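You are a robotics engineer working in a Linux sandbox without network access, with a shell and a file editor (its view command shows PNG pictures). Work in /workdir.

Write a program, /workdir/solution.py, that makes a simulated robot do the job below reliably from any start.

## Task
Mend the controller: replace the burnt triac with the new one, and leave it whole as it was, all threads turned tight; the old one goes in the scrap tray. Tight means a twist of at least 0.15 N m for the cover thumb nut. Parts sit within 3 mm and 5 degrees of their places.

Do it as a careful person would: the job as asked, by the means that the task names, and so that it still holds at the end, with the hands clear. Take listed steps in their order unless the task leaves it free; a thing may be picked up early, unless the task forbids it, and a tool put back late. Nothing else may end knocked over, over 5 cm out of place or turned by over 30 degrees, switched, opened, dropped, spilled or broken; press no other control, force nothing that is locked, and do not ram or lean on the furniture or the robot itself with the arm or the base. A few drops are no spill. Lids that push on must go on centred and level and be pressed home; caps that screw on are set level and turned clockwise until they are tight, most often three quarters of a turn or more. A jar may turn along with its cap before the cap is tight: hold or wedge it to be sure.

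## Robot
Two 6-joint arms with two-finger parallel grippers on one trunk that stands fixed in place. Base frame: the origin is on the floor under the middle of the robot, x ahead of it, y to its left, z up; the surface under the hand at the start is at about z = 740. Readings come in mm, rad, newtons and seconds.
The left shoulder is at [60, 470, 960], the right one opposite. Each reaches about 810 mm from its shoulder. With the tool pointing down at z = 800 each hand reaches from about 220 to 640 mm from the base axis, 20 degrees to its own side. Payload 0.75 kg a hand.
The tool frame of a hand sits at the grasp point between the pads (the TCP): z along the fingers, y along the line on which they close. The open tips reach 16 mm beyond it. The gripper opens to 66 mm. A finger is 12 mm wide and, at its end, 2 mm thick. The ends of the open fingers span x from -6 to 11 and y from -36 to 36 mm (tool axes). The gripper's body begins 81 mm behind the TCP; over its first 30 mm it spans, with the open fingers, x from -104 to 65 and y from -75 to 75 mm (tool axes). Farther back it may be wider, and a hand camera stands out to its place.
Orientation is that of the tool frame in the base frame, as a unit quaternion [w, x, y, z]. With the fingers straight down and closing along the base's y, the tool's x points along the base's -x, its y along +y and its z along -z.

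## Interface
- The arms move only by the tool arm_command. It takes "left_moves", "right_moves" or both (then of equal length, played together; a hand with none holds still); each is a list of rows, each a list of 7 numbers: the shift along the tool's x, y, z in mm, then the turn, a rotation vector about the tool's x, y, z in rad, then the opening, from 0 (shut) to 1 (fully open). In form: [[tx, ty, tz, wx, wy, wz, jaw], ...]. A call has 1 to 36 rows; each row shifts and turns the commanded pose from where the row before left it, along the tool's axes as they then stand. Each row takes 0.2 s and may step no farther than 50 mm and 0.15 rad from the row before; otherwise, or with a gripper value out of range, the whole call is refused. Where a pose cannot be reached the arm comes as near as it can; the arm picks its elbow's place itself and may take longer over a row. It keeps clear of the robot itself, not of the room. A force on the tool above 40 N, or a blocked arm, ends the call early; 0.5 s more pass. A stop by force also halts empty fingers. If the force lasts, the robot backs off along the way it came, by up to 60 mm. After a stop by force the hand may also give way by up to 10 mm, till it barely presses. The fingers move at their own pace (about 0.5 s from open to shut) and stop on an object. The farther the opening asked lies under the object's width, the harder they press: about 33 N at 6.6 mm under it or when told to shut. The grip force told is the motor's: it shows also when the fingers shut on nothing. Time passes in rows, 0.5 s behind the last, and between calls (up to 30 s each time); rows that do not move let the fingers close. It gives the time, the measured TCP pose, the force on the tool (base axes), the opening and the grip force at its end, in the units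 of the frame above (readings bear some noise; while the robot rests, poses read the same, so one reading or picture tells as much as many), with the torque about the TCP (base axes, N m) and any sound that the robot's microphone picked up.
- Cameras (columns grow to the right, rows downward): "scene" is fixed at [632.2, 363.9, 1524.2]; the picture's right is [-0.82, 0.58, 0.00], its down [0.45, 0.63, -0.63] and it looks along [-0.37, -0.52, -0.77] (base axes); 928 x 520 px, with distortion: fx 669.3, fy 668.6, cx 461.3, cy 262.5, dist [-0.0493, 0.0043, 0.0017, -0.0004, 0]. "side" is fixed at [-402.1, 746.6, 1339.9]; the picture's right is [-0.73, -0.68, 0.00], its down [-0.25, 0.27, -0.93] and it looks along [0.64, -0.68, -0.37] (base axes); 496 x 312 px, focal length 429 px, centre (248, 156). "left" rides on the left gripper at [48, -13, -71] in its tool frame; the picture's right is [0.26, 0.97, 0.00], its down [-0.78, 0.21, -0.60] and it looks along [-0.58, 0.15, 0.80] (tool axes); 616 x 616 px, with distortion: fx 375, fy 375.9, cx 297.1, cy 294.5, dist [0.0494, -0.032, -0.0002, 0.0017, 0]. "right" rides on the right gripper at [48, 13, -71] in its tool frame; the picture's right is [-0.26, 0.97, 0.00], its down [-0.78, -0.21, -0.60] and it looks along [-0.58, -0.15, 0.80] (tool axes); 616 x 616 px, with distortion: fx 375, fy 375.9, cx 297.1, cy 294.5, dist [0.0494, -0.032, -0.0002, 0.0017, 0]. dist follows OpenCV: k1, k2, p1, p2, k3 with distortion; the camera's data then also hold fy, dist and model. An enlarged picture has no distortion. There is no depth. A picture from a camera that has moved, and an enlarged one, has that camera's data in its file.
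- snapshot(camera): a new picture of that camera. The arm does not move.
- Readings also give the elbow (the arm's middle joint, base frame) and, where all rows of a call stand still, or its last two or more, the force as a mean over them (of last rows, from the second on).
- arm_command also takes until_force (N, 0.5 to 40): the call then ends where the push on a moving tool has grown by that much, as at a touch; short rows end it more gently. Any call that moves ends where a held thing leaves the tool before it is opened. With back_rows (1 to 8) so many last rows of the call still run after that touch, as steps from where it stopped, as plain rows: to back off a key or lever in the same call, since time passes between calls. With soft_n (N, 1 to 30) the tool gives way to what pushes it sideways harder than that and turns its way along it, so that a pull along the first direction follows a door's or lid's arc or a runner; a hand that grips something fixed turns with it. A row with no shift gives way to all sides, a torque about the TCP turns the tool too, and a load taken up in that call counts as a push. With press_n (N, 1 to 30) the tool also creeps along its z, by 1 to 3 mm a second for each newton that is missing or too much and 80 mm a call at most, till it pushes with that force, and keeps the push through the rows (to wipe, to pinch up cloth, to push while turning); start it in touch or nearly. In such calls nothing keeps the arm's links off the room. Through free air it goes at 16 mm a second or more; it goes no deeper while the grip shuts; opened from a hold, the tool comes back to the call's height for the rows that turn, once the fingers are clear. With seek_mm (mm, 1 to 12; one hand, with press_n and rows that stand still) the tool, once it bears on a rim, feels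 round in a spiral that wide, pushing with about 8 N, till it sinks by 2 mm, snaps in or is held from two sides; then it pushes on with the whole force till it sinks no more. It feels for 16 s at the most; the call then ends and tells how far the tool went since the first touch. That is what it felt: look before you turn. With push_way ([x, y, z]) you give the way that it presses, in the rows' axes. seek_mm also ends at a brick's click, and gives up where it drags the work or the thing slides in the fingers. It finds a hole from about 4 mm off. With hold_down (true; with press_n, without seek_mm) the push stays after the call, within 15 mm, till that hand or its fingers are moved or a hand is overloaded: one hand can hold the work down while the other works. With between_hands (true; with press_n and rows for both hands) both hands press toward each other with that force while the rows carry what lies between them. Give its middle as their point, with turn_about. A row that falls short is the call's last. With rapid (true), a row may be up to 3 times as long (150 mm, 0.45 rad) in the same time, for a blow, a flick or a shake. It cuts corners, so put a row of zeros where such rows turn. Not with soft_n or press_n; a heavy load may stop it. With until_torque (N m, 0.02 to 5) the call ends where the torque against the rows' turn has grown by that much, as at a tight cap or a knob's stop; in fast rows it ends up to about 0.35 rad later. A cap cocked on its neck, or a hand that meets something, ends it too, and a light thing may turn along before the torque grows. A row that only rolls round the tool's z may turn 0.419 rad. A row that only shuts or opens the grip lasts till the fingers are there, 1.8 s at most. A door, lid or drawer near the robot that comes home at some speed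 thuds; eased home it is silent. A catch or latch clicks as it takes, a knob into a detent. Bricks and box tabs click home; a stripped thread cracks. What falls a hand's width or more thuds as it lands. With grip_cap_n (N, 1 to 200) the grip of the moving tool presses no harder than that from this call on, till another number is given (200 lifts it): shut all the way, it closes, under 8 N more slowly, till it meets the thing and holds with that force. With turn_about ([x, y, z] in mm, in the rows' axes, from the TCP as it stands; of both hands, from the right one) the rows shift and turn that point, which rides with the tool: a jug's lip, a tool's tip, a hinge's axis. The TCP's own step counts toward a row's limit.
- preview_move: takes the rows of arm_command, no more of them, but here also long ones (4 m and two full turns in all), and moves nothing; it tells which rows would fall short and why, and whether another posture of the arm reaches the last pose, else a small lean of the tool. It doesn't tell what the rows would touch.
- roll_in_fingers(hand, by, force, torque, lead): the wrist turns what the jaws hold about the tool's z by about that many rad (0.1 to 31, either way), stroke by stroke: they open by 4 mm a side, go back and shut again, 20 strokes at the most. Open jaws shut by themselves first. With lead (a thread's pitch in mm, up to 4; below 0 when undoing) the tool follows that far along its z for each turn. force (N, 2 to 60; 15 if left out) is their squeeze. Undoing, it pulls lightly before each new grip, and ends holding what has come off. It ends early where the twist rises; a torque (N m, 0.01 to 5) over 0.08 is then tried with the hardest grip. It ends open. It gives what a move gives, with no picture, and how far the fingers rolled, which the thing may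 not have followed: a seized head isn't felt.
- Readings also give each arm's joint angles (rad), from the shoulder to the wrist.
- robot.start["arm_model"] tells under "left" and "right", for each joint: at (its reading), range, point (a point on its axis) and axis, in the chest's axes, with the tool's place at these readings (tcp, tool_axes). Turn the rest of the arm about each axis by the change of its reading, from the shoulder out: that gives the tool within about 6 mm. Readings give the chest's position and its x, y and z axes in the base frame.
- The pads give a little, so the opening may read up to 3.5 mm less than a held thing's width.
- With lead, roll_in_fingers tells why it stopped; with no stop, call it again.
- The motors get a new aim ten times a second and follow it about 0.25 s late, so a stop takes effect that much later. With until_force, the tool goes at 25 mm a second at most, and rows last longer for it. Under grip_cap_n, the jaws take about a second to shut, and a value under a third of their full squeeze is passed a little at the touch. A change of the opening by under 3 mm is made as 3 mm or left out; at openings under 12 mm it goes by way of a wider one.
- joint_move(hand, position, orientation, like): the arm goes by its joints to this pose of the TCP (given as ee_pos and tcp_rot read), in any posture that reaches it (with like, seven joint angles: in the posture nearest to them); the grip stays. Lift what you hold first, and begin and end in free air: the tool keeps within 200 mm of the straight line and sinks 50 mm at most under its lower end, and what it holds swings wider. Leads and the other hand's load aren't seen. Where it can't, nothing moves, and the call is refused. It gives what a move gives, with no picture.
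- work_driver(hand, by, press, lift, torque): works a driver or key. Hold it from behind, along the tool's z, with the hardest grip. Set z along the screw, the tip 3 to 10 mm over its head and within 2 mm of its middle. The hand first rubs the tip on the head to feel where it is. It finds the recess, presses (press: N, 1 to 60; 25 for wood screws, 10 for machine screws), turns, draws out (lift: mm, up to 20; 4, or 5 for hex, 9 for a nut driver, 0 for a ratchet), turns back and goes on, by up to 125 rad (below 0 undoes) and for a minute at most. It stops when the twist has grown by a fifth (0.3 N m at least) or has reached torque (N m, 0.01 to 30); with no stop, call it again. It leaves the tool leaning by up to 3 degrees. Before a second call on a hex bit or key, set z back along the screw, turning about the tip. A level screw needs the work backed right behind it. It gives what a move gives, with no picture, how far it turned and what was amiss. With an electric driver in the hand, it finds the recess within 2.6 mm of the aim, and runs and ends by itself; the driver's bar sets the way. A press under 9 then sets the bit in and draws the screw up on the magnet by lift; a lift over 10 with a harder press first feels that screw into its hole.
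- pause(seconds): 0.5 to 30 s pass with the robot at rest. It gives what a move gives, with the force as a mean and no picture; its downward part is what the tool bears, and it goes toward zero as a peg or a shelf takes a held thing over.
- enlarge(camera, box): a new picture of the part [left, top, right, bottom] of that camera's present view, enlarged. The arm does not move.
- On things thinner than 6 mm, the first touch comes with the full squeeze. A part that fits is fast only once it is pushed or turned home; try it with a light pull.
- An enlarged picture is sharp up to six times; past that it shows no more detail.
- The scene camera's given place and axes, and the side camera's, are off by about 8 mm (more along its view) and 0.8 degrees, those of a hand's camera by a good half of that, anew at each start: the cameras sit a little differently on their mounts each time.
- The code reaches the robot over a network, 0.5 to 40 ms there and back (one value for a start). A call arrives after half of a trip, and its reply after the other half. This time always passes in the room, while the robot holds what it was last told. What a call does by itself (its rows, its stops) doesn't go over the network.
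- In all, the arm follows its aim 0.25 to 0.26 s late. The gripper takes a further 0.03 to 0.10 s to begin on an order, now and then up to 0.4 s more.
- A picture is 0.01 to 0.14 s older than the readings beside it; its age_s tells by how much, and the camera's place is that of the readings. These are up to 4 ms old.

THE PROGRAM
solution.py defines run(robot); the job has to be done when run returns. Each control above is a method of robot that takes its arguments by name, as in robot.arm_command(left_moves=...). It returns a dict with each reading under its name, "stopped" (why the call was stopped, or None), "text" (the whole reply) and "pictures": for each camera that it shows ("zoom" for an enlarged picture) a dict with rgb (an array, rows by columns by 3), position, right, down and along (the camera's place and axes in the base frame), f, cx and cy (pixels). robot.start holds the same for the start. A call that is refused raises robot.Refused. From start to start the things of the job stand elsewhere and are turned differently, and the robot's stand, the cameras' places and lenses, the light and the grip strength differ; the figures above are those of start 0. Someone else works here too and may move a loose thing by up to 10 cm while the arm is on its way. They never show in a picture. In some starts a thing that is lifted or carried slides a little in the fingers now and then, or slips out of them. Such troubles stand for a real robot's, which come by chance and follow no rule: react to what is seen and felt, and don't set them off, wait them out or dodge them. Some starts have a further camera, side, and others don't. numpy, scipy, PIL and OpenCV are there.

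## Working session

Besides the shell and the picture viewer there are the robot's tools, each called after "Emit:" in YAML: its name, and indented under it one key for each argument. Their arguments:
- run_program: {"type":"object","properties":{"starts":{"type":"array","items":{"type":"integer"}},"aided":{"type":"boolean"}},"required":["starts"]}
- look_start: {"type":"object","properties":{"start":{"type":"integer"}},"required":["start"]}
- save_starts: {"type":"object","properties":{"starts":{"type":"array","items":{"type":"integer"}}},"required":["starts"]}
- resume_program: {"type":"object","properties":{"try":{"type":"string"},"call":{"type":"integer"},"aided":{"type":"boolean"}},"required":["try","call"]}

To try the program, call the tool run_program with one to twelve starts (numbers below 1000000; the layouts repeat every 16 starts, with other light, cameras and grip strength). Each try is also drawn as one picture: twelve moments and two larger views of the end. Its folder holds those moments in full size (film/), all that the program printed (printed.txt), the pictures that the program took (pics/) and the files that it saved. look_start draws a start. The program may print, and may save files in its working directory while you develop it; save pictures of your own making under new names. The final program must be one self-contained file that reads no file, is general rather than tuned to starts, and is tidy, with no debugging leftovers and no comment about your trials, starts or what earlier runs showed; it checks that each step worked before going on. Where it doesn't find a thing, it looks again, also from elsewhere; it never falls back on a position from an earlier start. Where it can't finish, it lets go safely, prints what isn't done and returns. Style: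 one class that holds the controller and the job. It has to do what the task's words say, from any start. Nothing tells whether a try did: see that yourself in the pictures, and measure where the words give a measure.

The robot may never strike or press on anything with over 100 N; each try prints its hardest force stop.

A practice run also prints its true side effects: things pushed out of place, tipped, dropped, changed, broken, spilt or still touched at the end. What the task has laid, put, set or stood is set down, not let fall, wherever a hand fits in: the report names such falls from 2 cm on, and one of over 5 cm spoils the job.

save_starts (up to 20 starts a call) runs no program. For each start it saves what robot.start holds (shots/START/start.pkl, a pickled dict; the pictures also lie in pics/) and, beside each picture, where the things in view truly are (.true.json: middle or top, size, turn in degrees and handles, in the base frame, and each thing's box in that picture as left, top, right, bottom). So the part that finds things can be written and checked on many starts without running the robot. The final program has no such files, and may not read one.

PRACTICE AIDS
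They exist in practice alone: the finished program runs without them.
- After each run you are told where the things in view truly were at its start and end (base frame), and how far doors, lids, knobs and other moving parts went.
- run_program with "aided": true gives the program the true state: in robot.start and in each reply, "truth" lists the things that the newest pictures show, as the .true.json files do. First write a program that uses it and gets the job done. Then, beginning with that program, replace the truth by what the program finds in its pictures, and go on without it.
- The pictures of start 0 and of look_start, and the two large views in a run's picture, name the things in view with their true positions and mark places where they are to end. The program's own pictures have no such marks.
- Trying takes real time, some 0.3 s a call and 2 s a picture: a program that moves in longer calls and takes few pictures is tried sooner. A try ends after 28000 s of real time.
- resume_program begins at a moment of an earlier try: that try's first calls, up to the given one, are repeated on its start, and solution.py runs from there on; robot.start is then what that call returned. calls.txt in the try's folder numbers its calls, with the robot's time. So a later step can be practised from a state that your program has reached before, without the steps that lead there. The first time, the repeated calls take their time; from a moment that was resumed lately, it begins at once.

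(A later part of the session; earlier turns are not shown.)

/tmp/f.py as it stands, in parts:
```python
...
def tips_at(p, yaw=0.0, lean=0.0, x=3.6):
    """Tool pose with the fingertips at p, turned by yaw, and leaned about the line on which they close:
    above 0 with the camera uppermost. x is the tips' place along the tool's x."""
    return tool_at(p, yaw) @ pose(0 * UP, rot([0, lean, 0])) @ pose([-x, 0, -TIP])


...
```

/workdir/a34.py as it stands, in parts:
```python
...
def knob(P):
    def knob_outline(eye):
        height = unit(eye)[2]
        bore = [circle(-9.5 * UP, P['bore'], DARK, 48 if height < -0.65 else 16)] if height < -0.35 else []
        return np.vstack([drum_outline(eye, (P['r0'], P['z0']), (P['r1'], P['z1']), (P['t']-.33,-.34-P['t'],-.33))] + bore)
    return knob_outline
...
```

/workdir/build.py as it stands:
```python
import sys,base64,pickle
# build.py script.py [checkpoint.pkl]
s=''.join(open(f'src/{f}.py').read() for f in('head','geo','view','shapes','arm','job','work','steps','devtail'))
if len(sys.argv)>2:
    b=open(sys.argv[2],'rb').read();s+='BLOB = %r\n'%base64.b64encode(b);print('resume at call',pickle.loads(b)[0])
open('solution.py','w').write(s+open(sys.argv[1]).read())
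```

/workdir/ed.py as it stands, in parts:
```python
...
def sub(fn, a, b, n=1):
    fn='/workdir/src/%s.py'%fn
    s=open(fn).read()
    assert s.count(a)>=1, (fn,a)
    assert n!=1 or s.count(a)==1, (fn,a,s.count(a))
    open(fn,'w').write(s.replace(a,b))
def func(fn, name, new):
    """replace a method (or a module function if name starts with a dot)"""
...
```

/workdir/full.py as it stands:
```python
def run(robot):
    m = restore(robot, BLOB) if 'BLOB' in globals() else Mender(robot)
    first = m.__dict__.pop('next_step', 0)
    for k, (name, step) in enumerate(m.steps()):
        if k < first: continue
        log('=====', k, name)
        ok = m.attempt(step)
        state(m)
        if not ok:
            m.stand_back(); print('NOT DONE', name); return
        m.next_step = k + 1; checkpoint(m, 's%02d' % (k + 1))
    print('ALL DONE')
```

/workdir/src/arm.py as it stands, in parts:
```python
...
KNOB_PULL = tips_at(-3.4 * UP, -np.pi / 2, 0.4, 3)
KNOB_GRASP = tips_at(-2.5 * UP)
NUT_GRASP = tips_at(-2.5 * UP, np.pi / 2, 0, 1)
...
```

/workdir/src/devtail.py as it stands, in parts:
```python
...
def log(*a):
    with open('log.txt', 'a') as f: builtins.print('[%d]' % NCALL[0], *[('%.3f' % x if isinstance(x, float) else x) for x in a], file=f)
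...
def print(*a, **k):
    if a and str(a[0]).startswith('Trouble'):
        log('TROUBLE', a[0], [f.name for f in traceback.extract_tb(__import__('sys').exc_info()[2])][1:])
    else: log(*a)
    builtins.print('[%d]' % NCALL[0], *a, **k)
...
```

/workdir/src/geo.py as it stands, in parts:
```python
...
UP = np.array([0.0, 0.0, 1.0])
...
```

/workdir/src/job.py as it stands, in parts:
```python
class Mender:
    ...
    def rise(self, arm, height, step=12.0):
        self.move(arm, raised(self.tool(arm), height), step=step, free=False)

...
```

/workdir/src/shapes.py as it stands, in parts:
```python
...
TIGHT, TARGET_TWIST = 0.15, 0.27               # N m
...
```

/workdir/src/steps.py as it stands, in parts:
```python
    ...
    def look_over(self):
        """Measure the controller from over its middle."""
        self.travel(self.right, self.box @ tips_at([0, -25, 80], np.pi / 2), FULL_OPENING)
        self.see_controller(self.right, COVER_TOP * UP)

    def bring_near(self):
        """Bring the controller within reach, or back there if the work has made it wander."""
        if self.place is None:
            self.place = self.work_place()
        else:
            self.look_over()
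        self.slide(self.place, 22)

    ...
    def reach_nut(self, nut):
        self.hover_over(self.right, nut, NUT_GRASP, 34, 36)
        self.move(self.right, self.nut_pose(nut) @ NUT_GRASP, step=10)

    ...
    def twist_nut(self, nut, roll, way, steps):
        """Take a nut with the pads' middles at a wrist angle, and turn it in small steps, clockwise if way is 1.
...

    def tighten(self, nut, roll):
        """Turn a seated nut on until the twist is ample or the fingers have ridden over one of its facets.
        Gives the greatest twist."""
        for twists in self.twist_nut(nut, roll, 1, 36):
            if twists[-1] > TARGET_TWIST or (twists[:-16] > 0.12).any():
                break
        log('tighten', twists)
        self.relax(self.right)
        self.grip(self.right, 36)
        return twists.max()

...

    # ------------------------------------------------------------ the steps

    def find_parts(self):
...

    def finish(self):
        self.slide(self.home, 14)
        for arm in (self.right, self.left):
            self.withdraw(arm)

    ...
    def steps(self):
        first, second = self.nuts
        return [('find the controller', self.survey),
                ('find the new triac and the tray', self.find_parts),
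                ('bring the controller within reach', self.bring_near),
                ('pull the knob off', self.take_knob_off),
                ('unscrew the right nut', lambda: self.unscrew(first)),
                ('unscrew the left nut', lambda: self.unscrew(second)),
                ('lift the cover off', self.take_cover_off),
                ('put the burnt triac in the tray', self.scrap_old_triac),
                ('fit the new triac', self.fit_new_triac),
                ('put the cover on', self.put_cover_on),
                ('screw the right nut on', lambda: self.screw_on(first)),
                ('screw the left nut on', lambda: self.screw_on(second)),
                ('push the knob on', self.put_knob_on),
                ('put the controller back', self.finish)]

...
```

Emit:
resume_program:
  try: "051_start202"
  call: 1

```text
start 202: the program ran to its end; ended at 1 s after 2 calls; force stops 0; side effects: none; picture: runs/060_start202/film.png
truly, at the start (base frame, mm): cream cover middle [444.0, -97.0, 790.0], turned -90.0 degrees; triac middle [354.0, 81.0, 759.0], turned 124.0 degrees; cover thumb nut middle [444.0, -31.0, 801.0], turned -90.0 degrees; cover thumb nut middle [444.0, -163.0, 801.0], turned -90.0 degrees; black controller knob middle [444.0, -123.0, 807.0], turned -90.0 degrees; scrap tray top [449.0, 108.0, 755.0], turned -90.0 degrees; scrap tray middle [449.0, 108.0, 760.0], turned -90.0 degrees; controller housing middle [444.0, -97.0, 781.0], turned -90.0 degrees; green project board middle [399.0, -97.0, 751.0], turned -90.0 degrees; controller leaflet middle [711.0, -108.0, 873.0], turned -84.0 degrees
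truly, at the end (base frame, mm): cream cover middle [444.0, -97.0, 790.0], turned -90.0 degrees; triac middle [354.0, 81.0, 759.0], turned 124.0 degrees; cover thumb nut middle [444.0, -31.0, 801.0], turned -90.0 degrees; cover thumb nut middle [444.0, -163.0, 801.0], turned -90.0 degrees; black controller knob middle [444.0, -123.0, 807.0], turned -90.0 degrees; scrap tray top [449.0, 108.0, 755.0], turned -90.0 degrees; scrap tray middle [449.0, 108.0, 760.0], turned -90.0 degrees; controller housing middle [444.0, -97.0, 781.0], turned -90.0 degrees; green project board middle [399.0, -97.0, 751.0], turned -90.0 degrees; controller leaflet middle [711.0, -108.0, 873.0], turned -84.0 degrees
0.8 [362.7, -206.1, 1037.4] [0.8, 1.1, 1.3] 65.9
```

Emit:
resume_program:
  try: "051_start203"
  call: 1

```text
start 203: the program ran to its end; ended at 1 s after 2 calls; force stops 0; side effects: none; picture: runs/061_start203/film.png
truly, at the start (base frame, mm): cream cover middle [444.0, -47.0, 790.0], turned -90.0 degrees; triac middle [307.0, 110.0, 759.0], turned -100.0 degrees; cover thumb nut middle [444.0, 19.0, 801.0], turned -90.0 degrees; cover thumb nut middle [444.0, -113.0, 801.0], turned -90.0 degrees; black controller knob middle [444.0, -73.0, 807.0], turned -90.0 degrees; scrap tray top [449.0, 158.0, 755.0], turned -90.0 degrees; scrap tray middle [449.0, 158.0, 760.0], turned -90.0 degrees; controller housing middle [444.0, -47.0, 781.0], turned -90.0 degrees; green project board middle [399.0, -47.0, 751.0], turned -90.0 degrees; controller leaflet middle [691.0, -39.0, 873.0], turned -80.0 degrees; blue t-shirt middle [603.0, 484.0, 786.0], its own corners (two of the hem, then the upper outer ends) [[561.0, 386.0, 742.0], [579.0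, 418.0, 741.0], [642.0, 387.0, 770.0], [629.0, 388.0, 744.0]], the middle of its top edge [624.0, 543.0, 819.0], 12% lying open
truly, at the end (base frame, mm): cream cover middle [444.0, -47.0, 790.0], turned -90.0 degrees; triac middle [307.0, 110.0, 759.0], turned -100.0 degrees; cover thumb nut middle [444.0, 19.0, 801.0], turned -90.0 degrees; cover thumb nut middle [444.0, -113.0, 801.0], turned -90.0 degrees; black controller knob middle [444.0, -73.0, 807.0], turned -90.0 degrees; scrap tray top [449.0, 158.0, 755.0], turned -90.0 degrees; scrap tray middle [449.0, 158.0, 760.0], turned -90.0 degrees; controller housing middle [444.0, -47.0, 781.0], turned -90.0 degrees; green project board middle [399.0, -47.0, 751.0], turned -90.0 degrees; controller leaflet middle [691.0, -39.0, 873.0], turned -80.0 degrees; blue t-shirt middle [603.0, 484.0, 786.0], its own corners (two of the hem, then the upper outer ends) [[561.0, 386.0, 742.0], [579.0, 418.0, 741.0], [642.0, 387.0, 770.0], [629.0, 388.0, 744.0]], the middle of its top edge [624.0, 543.0, 819.0], 12% lying open
0.8 [379.1, -174.7, 999.8] [0.0, 1.3, 1.2] 66.0
```

Emit:
resume_program:
  try: "051_start205"
  call: 1

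```text
start 205: the program ran to its end; ended at 1 s after 2 calls; force stops 0; side effects: none; picture: runs/062_start205/film.png
truly, at the start (base frame, mm): cream cover middle [444.0, -97.0, 790.0], turned -90.0 degrees; triac middle [299.0, 47.0, 759.0], turned 54.0 degrees; cover thumb nut middle [444.0, -31.0, 801.0], turned -90.0 degrees; cover thumb nut middle [444.0, -163.0, 801.0], turned -90.0 degrees; black controller knob middle [444.0, -123.0, 807.0], turned -90.0 degrees; scrap tray top [435.0, 87.0, 755.0], turned -4.0 degrees; scrap tray middle [435.0, 87.0, 760.0], turned -4.0 degrees; controller housing middle [444.0, -97.0, 781.0], turned -90.0 degrees; green project board middle [399.0, -97.0, 751.0], turned -90.0 degrees; controller leaflet middle [693.0, -85.0, 873.0], turned -91.0 degrees
truly, at the end (base frame, mm): cream cover middle [444.0, -97.0, 790.0], turned -90.0 degrees; triac middle [299.0, 47.0, 759.0], turned 54.0 degrees; cover thumb nut middle [444.0, -31.0, 801.0], turned -90.0 degrees; cover thumb nut middle [444.0, -163.0, 801.0], turned -90.0 degrees; black controller knob middle [444.0, -123.0, 807.0], turned -90.0 degrees; scrap tray top [435.0, 87.0, 755.0], turned -4.0 degrees; scrap tray middle [435.0, 87.0, 760.0], turned -4.0 degrees; controller housing middle [444.0, -97.0, 781.0], turned -90.0 degrees; green project board middle [399.0, -97.0, 751.0], turned -90.0 degrees; controller leaflet middle [693.0, -85.0, 873.0], turned -91.0 degrees
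0.8 [352.1, -225.7, 1047.6] [-1.4, -0.7, -0.4] 66.0
```

Emit:
resume_program:
  try: "051_start204"
  call: 675

```text
start 204: the program ran to its end; ended at 844 s after 2 calls; force stops 0; side effects: mend box was pushed out of place; mend knob is still touched; picture: runs/063_start204/film.png
truly, at the start (base frame, mm): cream cover middle [444.0, -47.0, 790.0], turned -90.0 degrees; triac middle [304.0, 71.0, 759.0], turned -17.0 degrees; cover thumb nut middle [444.0, 19.0, 801.0], turned -90.0 degrees; cover thumb nut middle [444.0, -113.0, 801.0], turned -90.0 degrees; black controller knob middle [444.0, -73.0, 807.0], turned -90.0 degrees; scrap tray top [429.0, 139.0, 755.0], turned -85.0 degrees; scrap tray middle [429.0, 139.0, 760.0], turned -85.0 degrees; controller housing middle [444.0, -47.0, 781.0], turned -90.0 degrees; green project board middle [399.0, -47.0, 751.0], turned -90.0 degrees
truly, at the end (base frame, mm): cream cover middle [391.0, 2.0, 790.0], turned -85.0 degrees; cover thumb nut middle [418.0, -297.0, 757.0], turned 26.0 degrees; cover thumb nut middle [397.0, -64.0, 801.0], turned -35.0 degrees; black controller knob middle [373.0, -126.0, 825.0], turned -91.0 degrees; burnt triac middle [431.0, 137.0, 766.0], turned -91.0 degrees; scrap tray top [429.0, 139.0, 755.0], turned -86.0 degrees; green project board middle [400.0, -46.0, 751.0], turned -90.0 degrees; controller housing middle [391.0, 1.0, 781.0], turned -85.0 degrees; scrap tray middle [429.0, 139.0, 760.0], turned -86.0 degrees; controller leaflet middle [731.0, -40.0, 873.0], turned -95.0 degrees; blue t-shirt middle [603.0, 484.0, 786.0], its own corners (two of the hem, then the upper outer ends) [[561.0, 386.0, 742.0], [579.0, 418.0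, 741.0], [642.0, 387.0, 770.0], [629.0, 388.0, 744.0]], the middle of its top edge [624.0, 543.0, 819.0], 12% lying open
844.0 [378.0, -123.5, 838.9] [0.4, 0.2, 1.1] 32.2
```

```bash
cd /workdir; cp -r src src_old7; cat ed.py; grep -n "STROKE\b.*=\|TARGET_TWIST.*=\|^TIGHT\|NUT_PITCH.*=\|NUT_TRAVEL.*=\|^TIPS\? *=" src/*.py; grep -n -A16 "^def finger_hull\|^def hand_points" src/shapes.py; grep -n "FINGER" src/shapes.py | head
```

```text
import re
def sub(fn, a, b, n=1):
    fn='/workdir/src/%s.py'%fn
    s=open(fn).read()
    assert s.count(a)>=1, (fn,a)
    assert n!=1 or s.count(a)==1, (fn,a,s.count(a))
    open(fn,'w').write(s.replace(a,b))
def func(fn, name, new):
    """replace a method (or a module function if name starts with a dot)"""
    fn='/workdir/src/%s.py'%fn
    s=open(fn).read()
    if name[0]=='.':
        m=re.search(r'^def %s\(.*?(?=^[^ \n]|\Z)'%name[1:], s, re.S|re.M); gap='\n\n\n'
    else:
        m=re.search(r'^    def %s\(.*?(?=^    def |^    # ---|^[^ \n]|\Z)'%name, s, re.S|re.M)
        gap='\n\n' if m and m.end()<len(s) else '\n'
    assert m,(fn,name)
    open(fn,'w').write(s[:m.start()]+(new.lstrip('\n').rstrip()+gap if new.strip() else '')+s[m.end():])
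src/shapes.py:16:STROKE = 5.7                                   # rad that the wrist can roll
src/shapes.py:17:NUT_PITCH, NUT_TRAVEL = 1.0, 37.0               # mm a turn; rad from the thread's start to the seat
src/shapes.py:18:TIGHT, TARGET_TWIST = 0.15, 0.27               # N m
src/shapes.py:26:TIP = 16.0                                     # fingertips, along the tool's z
src/shapes.py:27:TIPS = np.array([3.6, 0.0, TIP])               # the point between them
src/steps.py:326:            elif self.stroke(nut, STROKE, 0.08, until_torque=0.08):
46:def finger_hull(side, opening):
47-    front, back, outer, front_way, back_way = finger_corners(side, opening)
48-    return np.array([front, back, outer, outer + 72 * front_way, back + 72 * back_way,
49-                     front + 72 * np.array([0.2, 0.097 * side, -1])])
50-
51-
52-def mat_outline(eye):
53-    parts = [polygon(rectangle(*MAT_HALF, 0), GREEN, 5)]
54-    parts += [polygon(rectangle(29.8, 4.9, STRIP_TOP) + [x, y, 0], BRIGHT, 3, 1.5) for x, y in STRIPS]
55-    return np.vstack(parts)
56-
57-
58-def cover_outline(eye):
59-    """The cover, in the controller's frame."""
60-    top = rectangle(*COVER_HALF, COVER_TOP)
61-    sign = [[-1.9, 8.4, COVER_TOP], [-1.9, 35.5, COVER_TOP], [15.7, 21.95, COVER_TOP]]
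62-    parts = [polygon(top, BRIGHT, 1.8), polygon(sign, YELLOW, 1.0)]
--
211:def hand_points(opening):
212-    """Points on the fingers and the gripper's body, in the tool's frame."""
213-    parts = [HAND_BODY]
214-    for side in (-1, 1):
215-        front, back, outer, front_way, back_way = finger_corners(side, opening)
216-        along = np.r_[0:40:4, 40:90:8][:, None]
217-        parts += [outer + along * front_way, back + along * back_way, front + along * [0.2, 0.097 * side, -1]]
218-    return np.vstack(parts)
219-
220-
221-def resting(T):
222-    """The pose nearest to T in which one of the thing's axes is upright."""
223-    axis = T[:3, np.abs(T[2, :3]).argmax()]
224-    tip = np.cross(axis * np.sign(axis[2]), UP)
225-    return pose(T[:3, 3], rot(unit(tip) * np.arcsin(min(np.linalg.norm(tip), 1))) @ T[:3, :3])
226-
227-
```

```bash
cd /workdir; sed -n 1,46p src/shapes.py; cat > e37.py <<'E'
from ed import *
sub('arm', "KNOB_GRASP = tips_at(-2.5 * UP)", "KNOB_GRASP = tips_at(-2.5 * UP, np.pi / 2)")
sub('steps', '''    def tighten(self, nut, roll):''', '''    def tighten(self, nut, roll, steps=36):''')
sub('steps', '''self.twist_nut(nut, roll, 1, 36):''', '''self.twist_nut(nut, roll, 1, steps):''')
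sub('steps', '''    # ------------------------------------------------------------ the steps
''', '''    def try_nut(self, nut):
        """Make sure that a nut is tight, in strokes that are short enough to keep the fingers off the knob."""
        self.bring_near()
        self.reach_nut(nut)
        for number in range(9):
            if self.tighten(nut, -0.25 - 0.1 * (number % 3), 20) > max(TIGHT + 0.07 - 0.01 * number, TIGHT + 0.03):
                return self.rise(self.right, 30)
        raise RuntimeError('the %s does not stay tight' % nut.name)

    # ------------------------------------------------------------ the steps
''')
sub('steps', '''                ('put the controller back', self.finish)]''', '''                ('try the left nut again', lambda: self.try_nut(second)),
                ('try the right nut again', lambda: self.try_nut(first)),
                ('put the controller back', self.finish)]''')
sub('steps', '''    def finish(self):
''', '''    def finish(self):
        self.look_over()
''')
E
python3 e37.py; python3 build.py full.py runs/050_start123/ck_s12.pkl
```

```text
# ---------------------------------------------------------------- the things, in mm
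# Frames are upright. The controller's: origin on the mat under its middle, x from its
# labelled front to its back, y along it and away from the knob's end.

COVER_TOP = 44.2
COVER_HALF = (29.0, 78.0)
COVER_THICK = 9.5
COVER_MIDDLE = COVER_TOP - COVER_THICK / 2
SIGN, SIGN_HALF = np.array([4.0, 21.95, COVER_TOP]), np.array([8.8, 13.5])     # the yellow triangle on the cover
STUDS = (-66.0, 66.0)
STUD_TOP = 51.8
SHAFT, SHAFT_TOP = -26.0, 60.0
RIM_TOP = 35.5
SOCKET, SOCKET_TOP, SEAT = 30.0, 14.0, 9.5
KNOB_MIDDLE = 55.4
STROKE = 5.7                                   # rad that the wrist can roll
NUT_PITCH, NUT_TRAVEL = 1.0, 37.0               # mm a turn; rad from the thread's start to the seat
TIGHT, TARGET_TWIST = 0.15, 0.27               # N m
MAT_HALF, MAT_MIDDLE = (104.8, 274.5), (-44.8, 0.0, 0.0)
BOARD_THICK = 11.0                             # the mat's height over the table
STRIPS = ((62.0, -114.8), (62.0, -214.6))      # middles, in the mat's frame
STRIP_TOP = 12.0
COVER_REST = (60.0, -170.0, STRIP_TOP + COVER_THICK / 2)
TRIAC_HALF = np.array([8.0, 15.0, 11.5])       # across its plates, along it, and up to its lettered top
TRAY_HALF, TRAY_FLOOR = np.array([50.0, 40.0, 9.0]), 4.0
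TIP = 16.0                                     # fingertips, along the tool's z
TIPS = np.array([3.6, 0.0, TIP])               # the point between them
FULL_OPENING = 66.0


def finger_corners(side, opening):
    """Front and back of the tip's inner edge, the tip's outer front corner, and two edge directions."""
    def placed(p):
        return np.array(p) * [1, side, 1] + [0, side * opening / 2, 0]
    return (placed([8.57, -0.18, TIP]), placed([-1.3, -0.18, TIP]), placed([8.57, 1.76, TIP]),
            np.array([0.2, 0.434 * side, -1]), np.array([-0.353, 0.097 * side, -1]))


def finger_outline(side, opening):
    front, back, outer, front_way, back_way = finger_corners(side, opening)
    return np.vstack([line(front, back, back + 9 * back_way, DARK, 0.6, 0.8),
                      line(outer, outer + 26 * front_way, back, DARK, 1, 0.8),
                      line(back, back + 26 * back_way, front, DARK, 1, 0.8)])


def finger_hull(side, opening):
resume at call 663
```

```bash
cd /workdir; cat > e38.py <<'E'
from ed import *
func('steps', 'try_nut', '''
    def try_nut(self, nut):
        """Make sure that a nut is tight, in strokes that are short enough to keep the fingers off the knob."""
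        self.bring_near()
        self.reach_nut(nut)
        across, wanted = self.right.q[5], TIGHT + 0.07
        for number in range(9):
            if self.tighten(nut, across - 0.2 - 0.1 * (number % 3), 20) > wanted:
                return self.rise(self.right, 30)
            wanted = max(wanted - 0.01, TIGHT + 0.03)
        raise RuntimeError('the %s does not stay tight' % nut.name)
''')
E
python3 e38.py; python3 build.py full.py runs/050_start123/ck_s12.pkl; grep -n "spin" src/*.py | head -20
```

```text
resume at call 663
src/arm.py:22:    arm.spin = np.sign(arm.axes[5] @ arm.tool[:3, 2])
src/arm.py:106:    q[5] = arm.spin * yaw_of(inverse(chain(arm, q)[0]) @ T)
src/arm.py:161:    roll = arm.spin * (posture(arm, goal)[5] - posture(arm, start)[5])
src/devtail.py:41:    for a in (m.left, m.right): a.spin = np.sign(a.axes[5] @ a.tool[:3, 2])
src/steps.py:179:        self.roll(arm, arm.spin * (roll - arm.q[5]))
src/steps.py:199:        nut.turned = max(nut.turned - arm.spin * (arm.q[5] - before), 0)
src/steps.py:295:            self.stroke(nut, STROKE / 2 - arm.spin * arm.q[5])
```

Emit:
resume_program:
  try: "050_start123"
  call: 663
  aided: true

```text
start 123: the program ran to its end; ended at 925 s after 102 calls; force stops 0; side effects: none; picture: runs/064_start123/film.png
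truly, at the start (base frame, mm): cream cover middle [444.0, -47.0, 790.0], turned -90.0 degrees; triac middle [307.0, 110.0, 759.0], turned -100.0 degrees; cover thumb nut middle [444.0, 19.0, 801.0], turned -90.0 degrees; cover thumb nut middle [444.0, -113.0, 801.0], turned -90.0 degrees; black controller knob middle [444.0, -73.0, 807.0], turned -90.0 degrees; scrap tray top [449.0, 158.0, 755.0], turned -90.0 degrees; controller housing middle [444.0, -47.0, 781.0], turned -90.0 degrees; green project board middle [399.0, -47.0, 751.0], turned -90.0 degrees; scrap tray middle [449.0, 158.0, 760.0], turned -90.0 degrees; controller leaflet middle [691.0, -39.0, 873.0], turned -80.0 degrees
truly, at the end (base frame, mm): cream cover middle [440.0, -51.0, 790.0], turned -90.0 degrees; triac middle [440.0, -22.0, 772.0], turned -90.0 degrees; cover thumb nut middle [440.0, 14.0, 801.0], turned -32.0 degrees; cover thumb nut middle [440.0, -118.0, 801.0], turned -62.0 degrees; black controller knob middle [440.0, -78.0, 807.0], turned -89.0 degrees; burnt triac middle [449.0, 157.0, 766.0], turned -88.0 degrees; scrap tray top [449.0, 158.0, 755.0], turned -90.0 degrees; scrap tray middle [449.0, 158.0, 760.0], turned -90.0 degrees; controller housing middle [440.0, -52.0, 781.0], turned -90.0 degrees; green project board middle [400.0, -46.0, 751.0], turned -90.0 degrees; blue t-shirt middle [603.0, 484.0, 786.0], its own corners (two of the hem, then the upper outer ends) [[561.0, 386.0, 742.0], [579.0, 418.0, 741.0], [642.0, 387.0, 770.0], [629.0, 388.0, 744.0]], the middle of its top edge [624.0, 543.0, 819.0], 12% lying open; controller leaflet middle [691.0, -39.0, 873.0], turned -80.0 degrees
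[765] ALL DONE
```

```bash
cd /workdir; cut -c1-330 runs/064_start123/log.txt; ls runs/064_start123/pics | grep png | tr '\n' ' '
```

```text
[663] ===== 12 push the knob on
[665] controller 0.920 0.938 [ 0.85  0.93 -0.11 -0.15 -0.27 -0.29]
[665] plan knob 1.000 36.277
[667] sight knob 0.887 1.000 [ 0.09 -0.51 -0.46 -0.16 -0.01  0.  ]
[671] gripped 32.200
[674] hold knob 0.938 0.802 [ 0.09 -0.09 -0.67  0.04 -0.07  0.  ]
[675] controller 0.874 0.414 [ 0.06 -0.15  0.11 -0.06 -0.06 -0.06]
[677] hold knob 0.969 0.802 [ 0.   -0.01  0.04  0.06  0.04  0.  ]
[678] controller 0.868 0.443 [-0.16 -0.09 -0.02 -0.07 -0.04 -0.02]
[679] lined up [ 0.33  0.1  17.98 -0.56 -0.24  0.14] [ 3.51 -0.1  12.75]
[680] touch [-0.68 -0.42  9.18 -0.22 -0.12  0.18]
[681] felt [ 0.11  0.02  1.71 -0.42  0.26 -0.92]
[683] !!  ['heard: snap']
[683] pushed 16 [-0.11 -0.33  0.54] [-3.9 -3.1 19.7]
[687] TRUTH [('cream cover', [390, -97, 790], -88, 0), ('triac', [389, -68, 772], -89, 0), ('cover thumb nu', [388, -32, 801], -29, 0), ('cover thumb nu', [392, -164, 801], -57, 0), ('black controll', [391, -124, 807], -88, 0), ('burnt triac', [449, 157, 766], -88, 0), ('controller hou', [390, -98, 781], -89, 0), ('green project
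[687] CHECKPOINT s13 t 851.200
[687] ===== 13 try the left nut again
[690] controller 0.804 0.952 [ 0.9   0.36  0.12 -0.05 -0.54 -0.08]
[692] controller 0.848 0.489 [-0.12  0.08  0.02 -0.2  -0.38  0.01]
[704] sight left nut 0.929 1.000 [-0.09 -1.5   0.69 -0.09 -0.05 -0.  ]
[713] tighten [0.16 0.33]
[717] TRUTH [('cream cover', [390, -97, 790], -89, 0), ('triac', [389, -68, 772], -89, 0), ('cover thumb nu', [389, -32, 801], -32, 0), ('cover thumb nu', [391, -164, 801], -57, 0), ('black controll', [390, -124, 807], -88, 0), ('burnt triac', [449, 157, 766], -88, 0), ('green project ', [400, -46, 751], -90, 0), ('controller ho
[717] CHECKPOINT s14 t 874.400
[717] ===== 14 try the right nut again
[719] controller 0.786 0.962 [ 0.22  0.67  0.   -0.05 -0.47 -0.12]
[721] controller 0.764 0.885 [ 0.49  0.6   0.07 -0.18 -0.3   0.03]
[733] sight right nut 0.893 1.000 [-0.42 -1.15  0.42 -0.03 -0.09 -0.  ]
[739] tighten [0.15 0.32]
[743] TRUTH [('cream cover', [390, -97, 790], -89, 0), ('triac', [390, -68, 772], -89, 0), ('cover thumb nu', [389, -32, 801], -32, 0), ('cover thumb nu', [391, -164, 801], -61, 0), ('black controll', [390, -124, 807], -88, 0), ('burnt triac', [449, 157, 766], -88, 0), ('controller hou', [390, -98, 781], -89, 0), ('green project
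[743] CHECKPOINT s15 t 894.300
[743] ===== 15 put the controller back
[745] controller 0.762 0.957 [ 1.16  0.49 -0.15 -0.01 -0.63 -0.31]
[747] controller 0.804 0.824 [ 0.9   1.5   0.28  0.27 -0.98  0.02]
[754] settled 5 [ 0.49  1.13  1.06  2.56 -0.61  1.88]
[756] gripped 57.700
[757] carried [-2.86 -3.58  0.73 -0.75  0.67  0.41]
[762] controller 0.800 0.831 [ 0.    0.29  0.34  0.23 -1.07  0.05]
[762] slid [-3.17 -3.66  0.31  0.    0.    0.42] [429.49 -41.93 751.39]
[765] TRUTH [('cream cover', [440, -51, 790], -90, 0), ('triac', [440, -22, 772], -90, 0), ('cover thumb nu', [440, 14, 801], -32, 0), ('cover thumb nu', [440, -118, 801], -62, 0), ('black controll', [440, -78, 807], -89, 0), ('burnt triac', [449, 157, 766], -88, 0), ('scrap tray', [449, 158, 760], -90, 0), ('controller hou', [4
[765] CHECKPOINT s16 t 924.800
[765] ALL DONE
719_scene.png 721_right.png 723_zoom.png 730_zoom.png 731_right.png 733_zoom.png 734_right.png 743_scene.png 746_right.png 748_right.png 760_zoom.png 773_scene.png 775_right.png 777_right.png 789_zoom.png 799_scene.png 801_right.png 803_right.png 818_right.png 821_scene.png 
```

```bash
cd /workdir; python3 build.py full.py; cat > rep2.py <<'E'
import re,glob,sys
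for r in sorted(glob.glob('runs/%s_start*'%sys.argv[1])):
    s=open(r+'/log.txt').read(); s=re.sub(r'\n(?!\[\d)',' ',s)
    T=[l for l in s.split('\n') if 'TRUTH' in l]
    out=[]
    for l in T[10:]:
        t=eval(l.split('TRUTH')[1]); h=[x for x in t if 'controller hou' in x[0]]
        if not h: out.append('?'); continue
        h=h[0]
        n=sorted([x for x in t if 'thumb' in x[0] and x[1][2]>790],key=lambda x:x[1][1])
        k=[x for x in t if 'black' in x[0] and x[1][2]>790]
        out.append(' '.join('%d/%d'%(x[2]-h[2],x[1][2]-800) for x in n+k))
    print(r[5:],out,[l[:90] for l in s.split('\n') if 'TROUBLE' in l])
E
```

```text
(no output)
```

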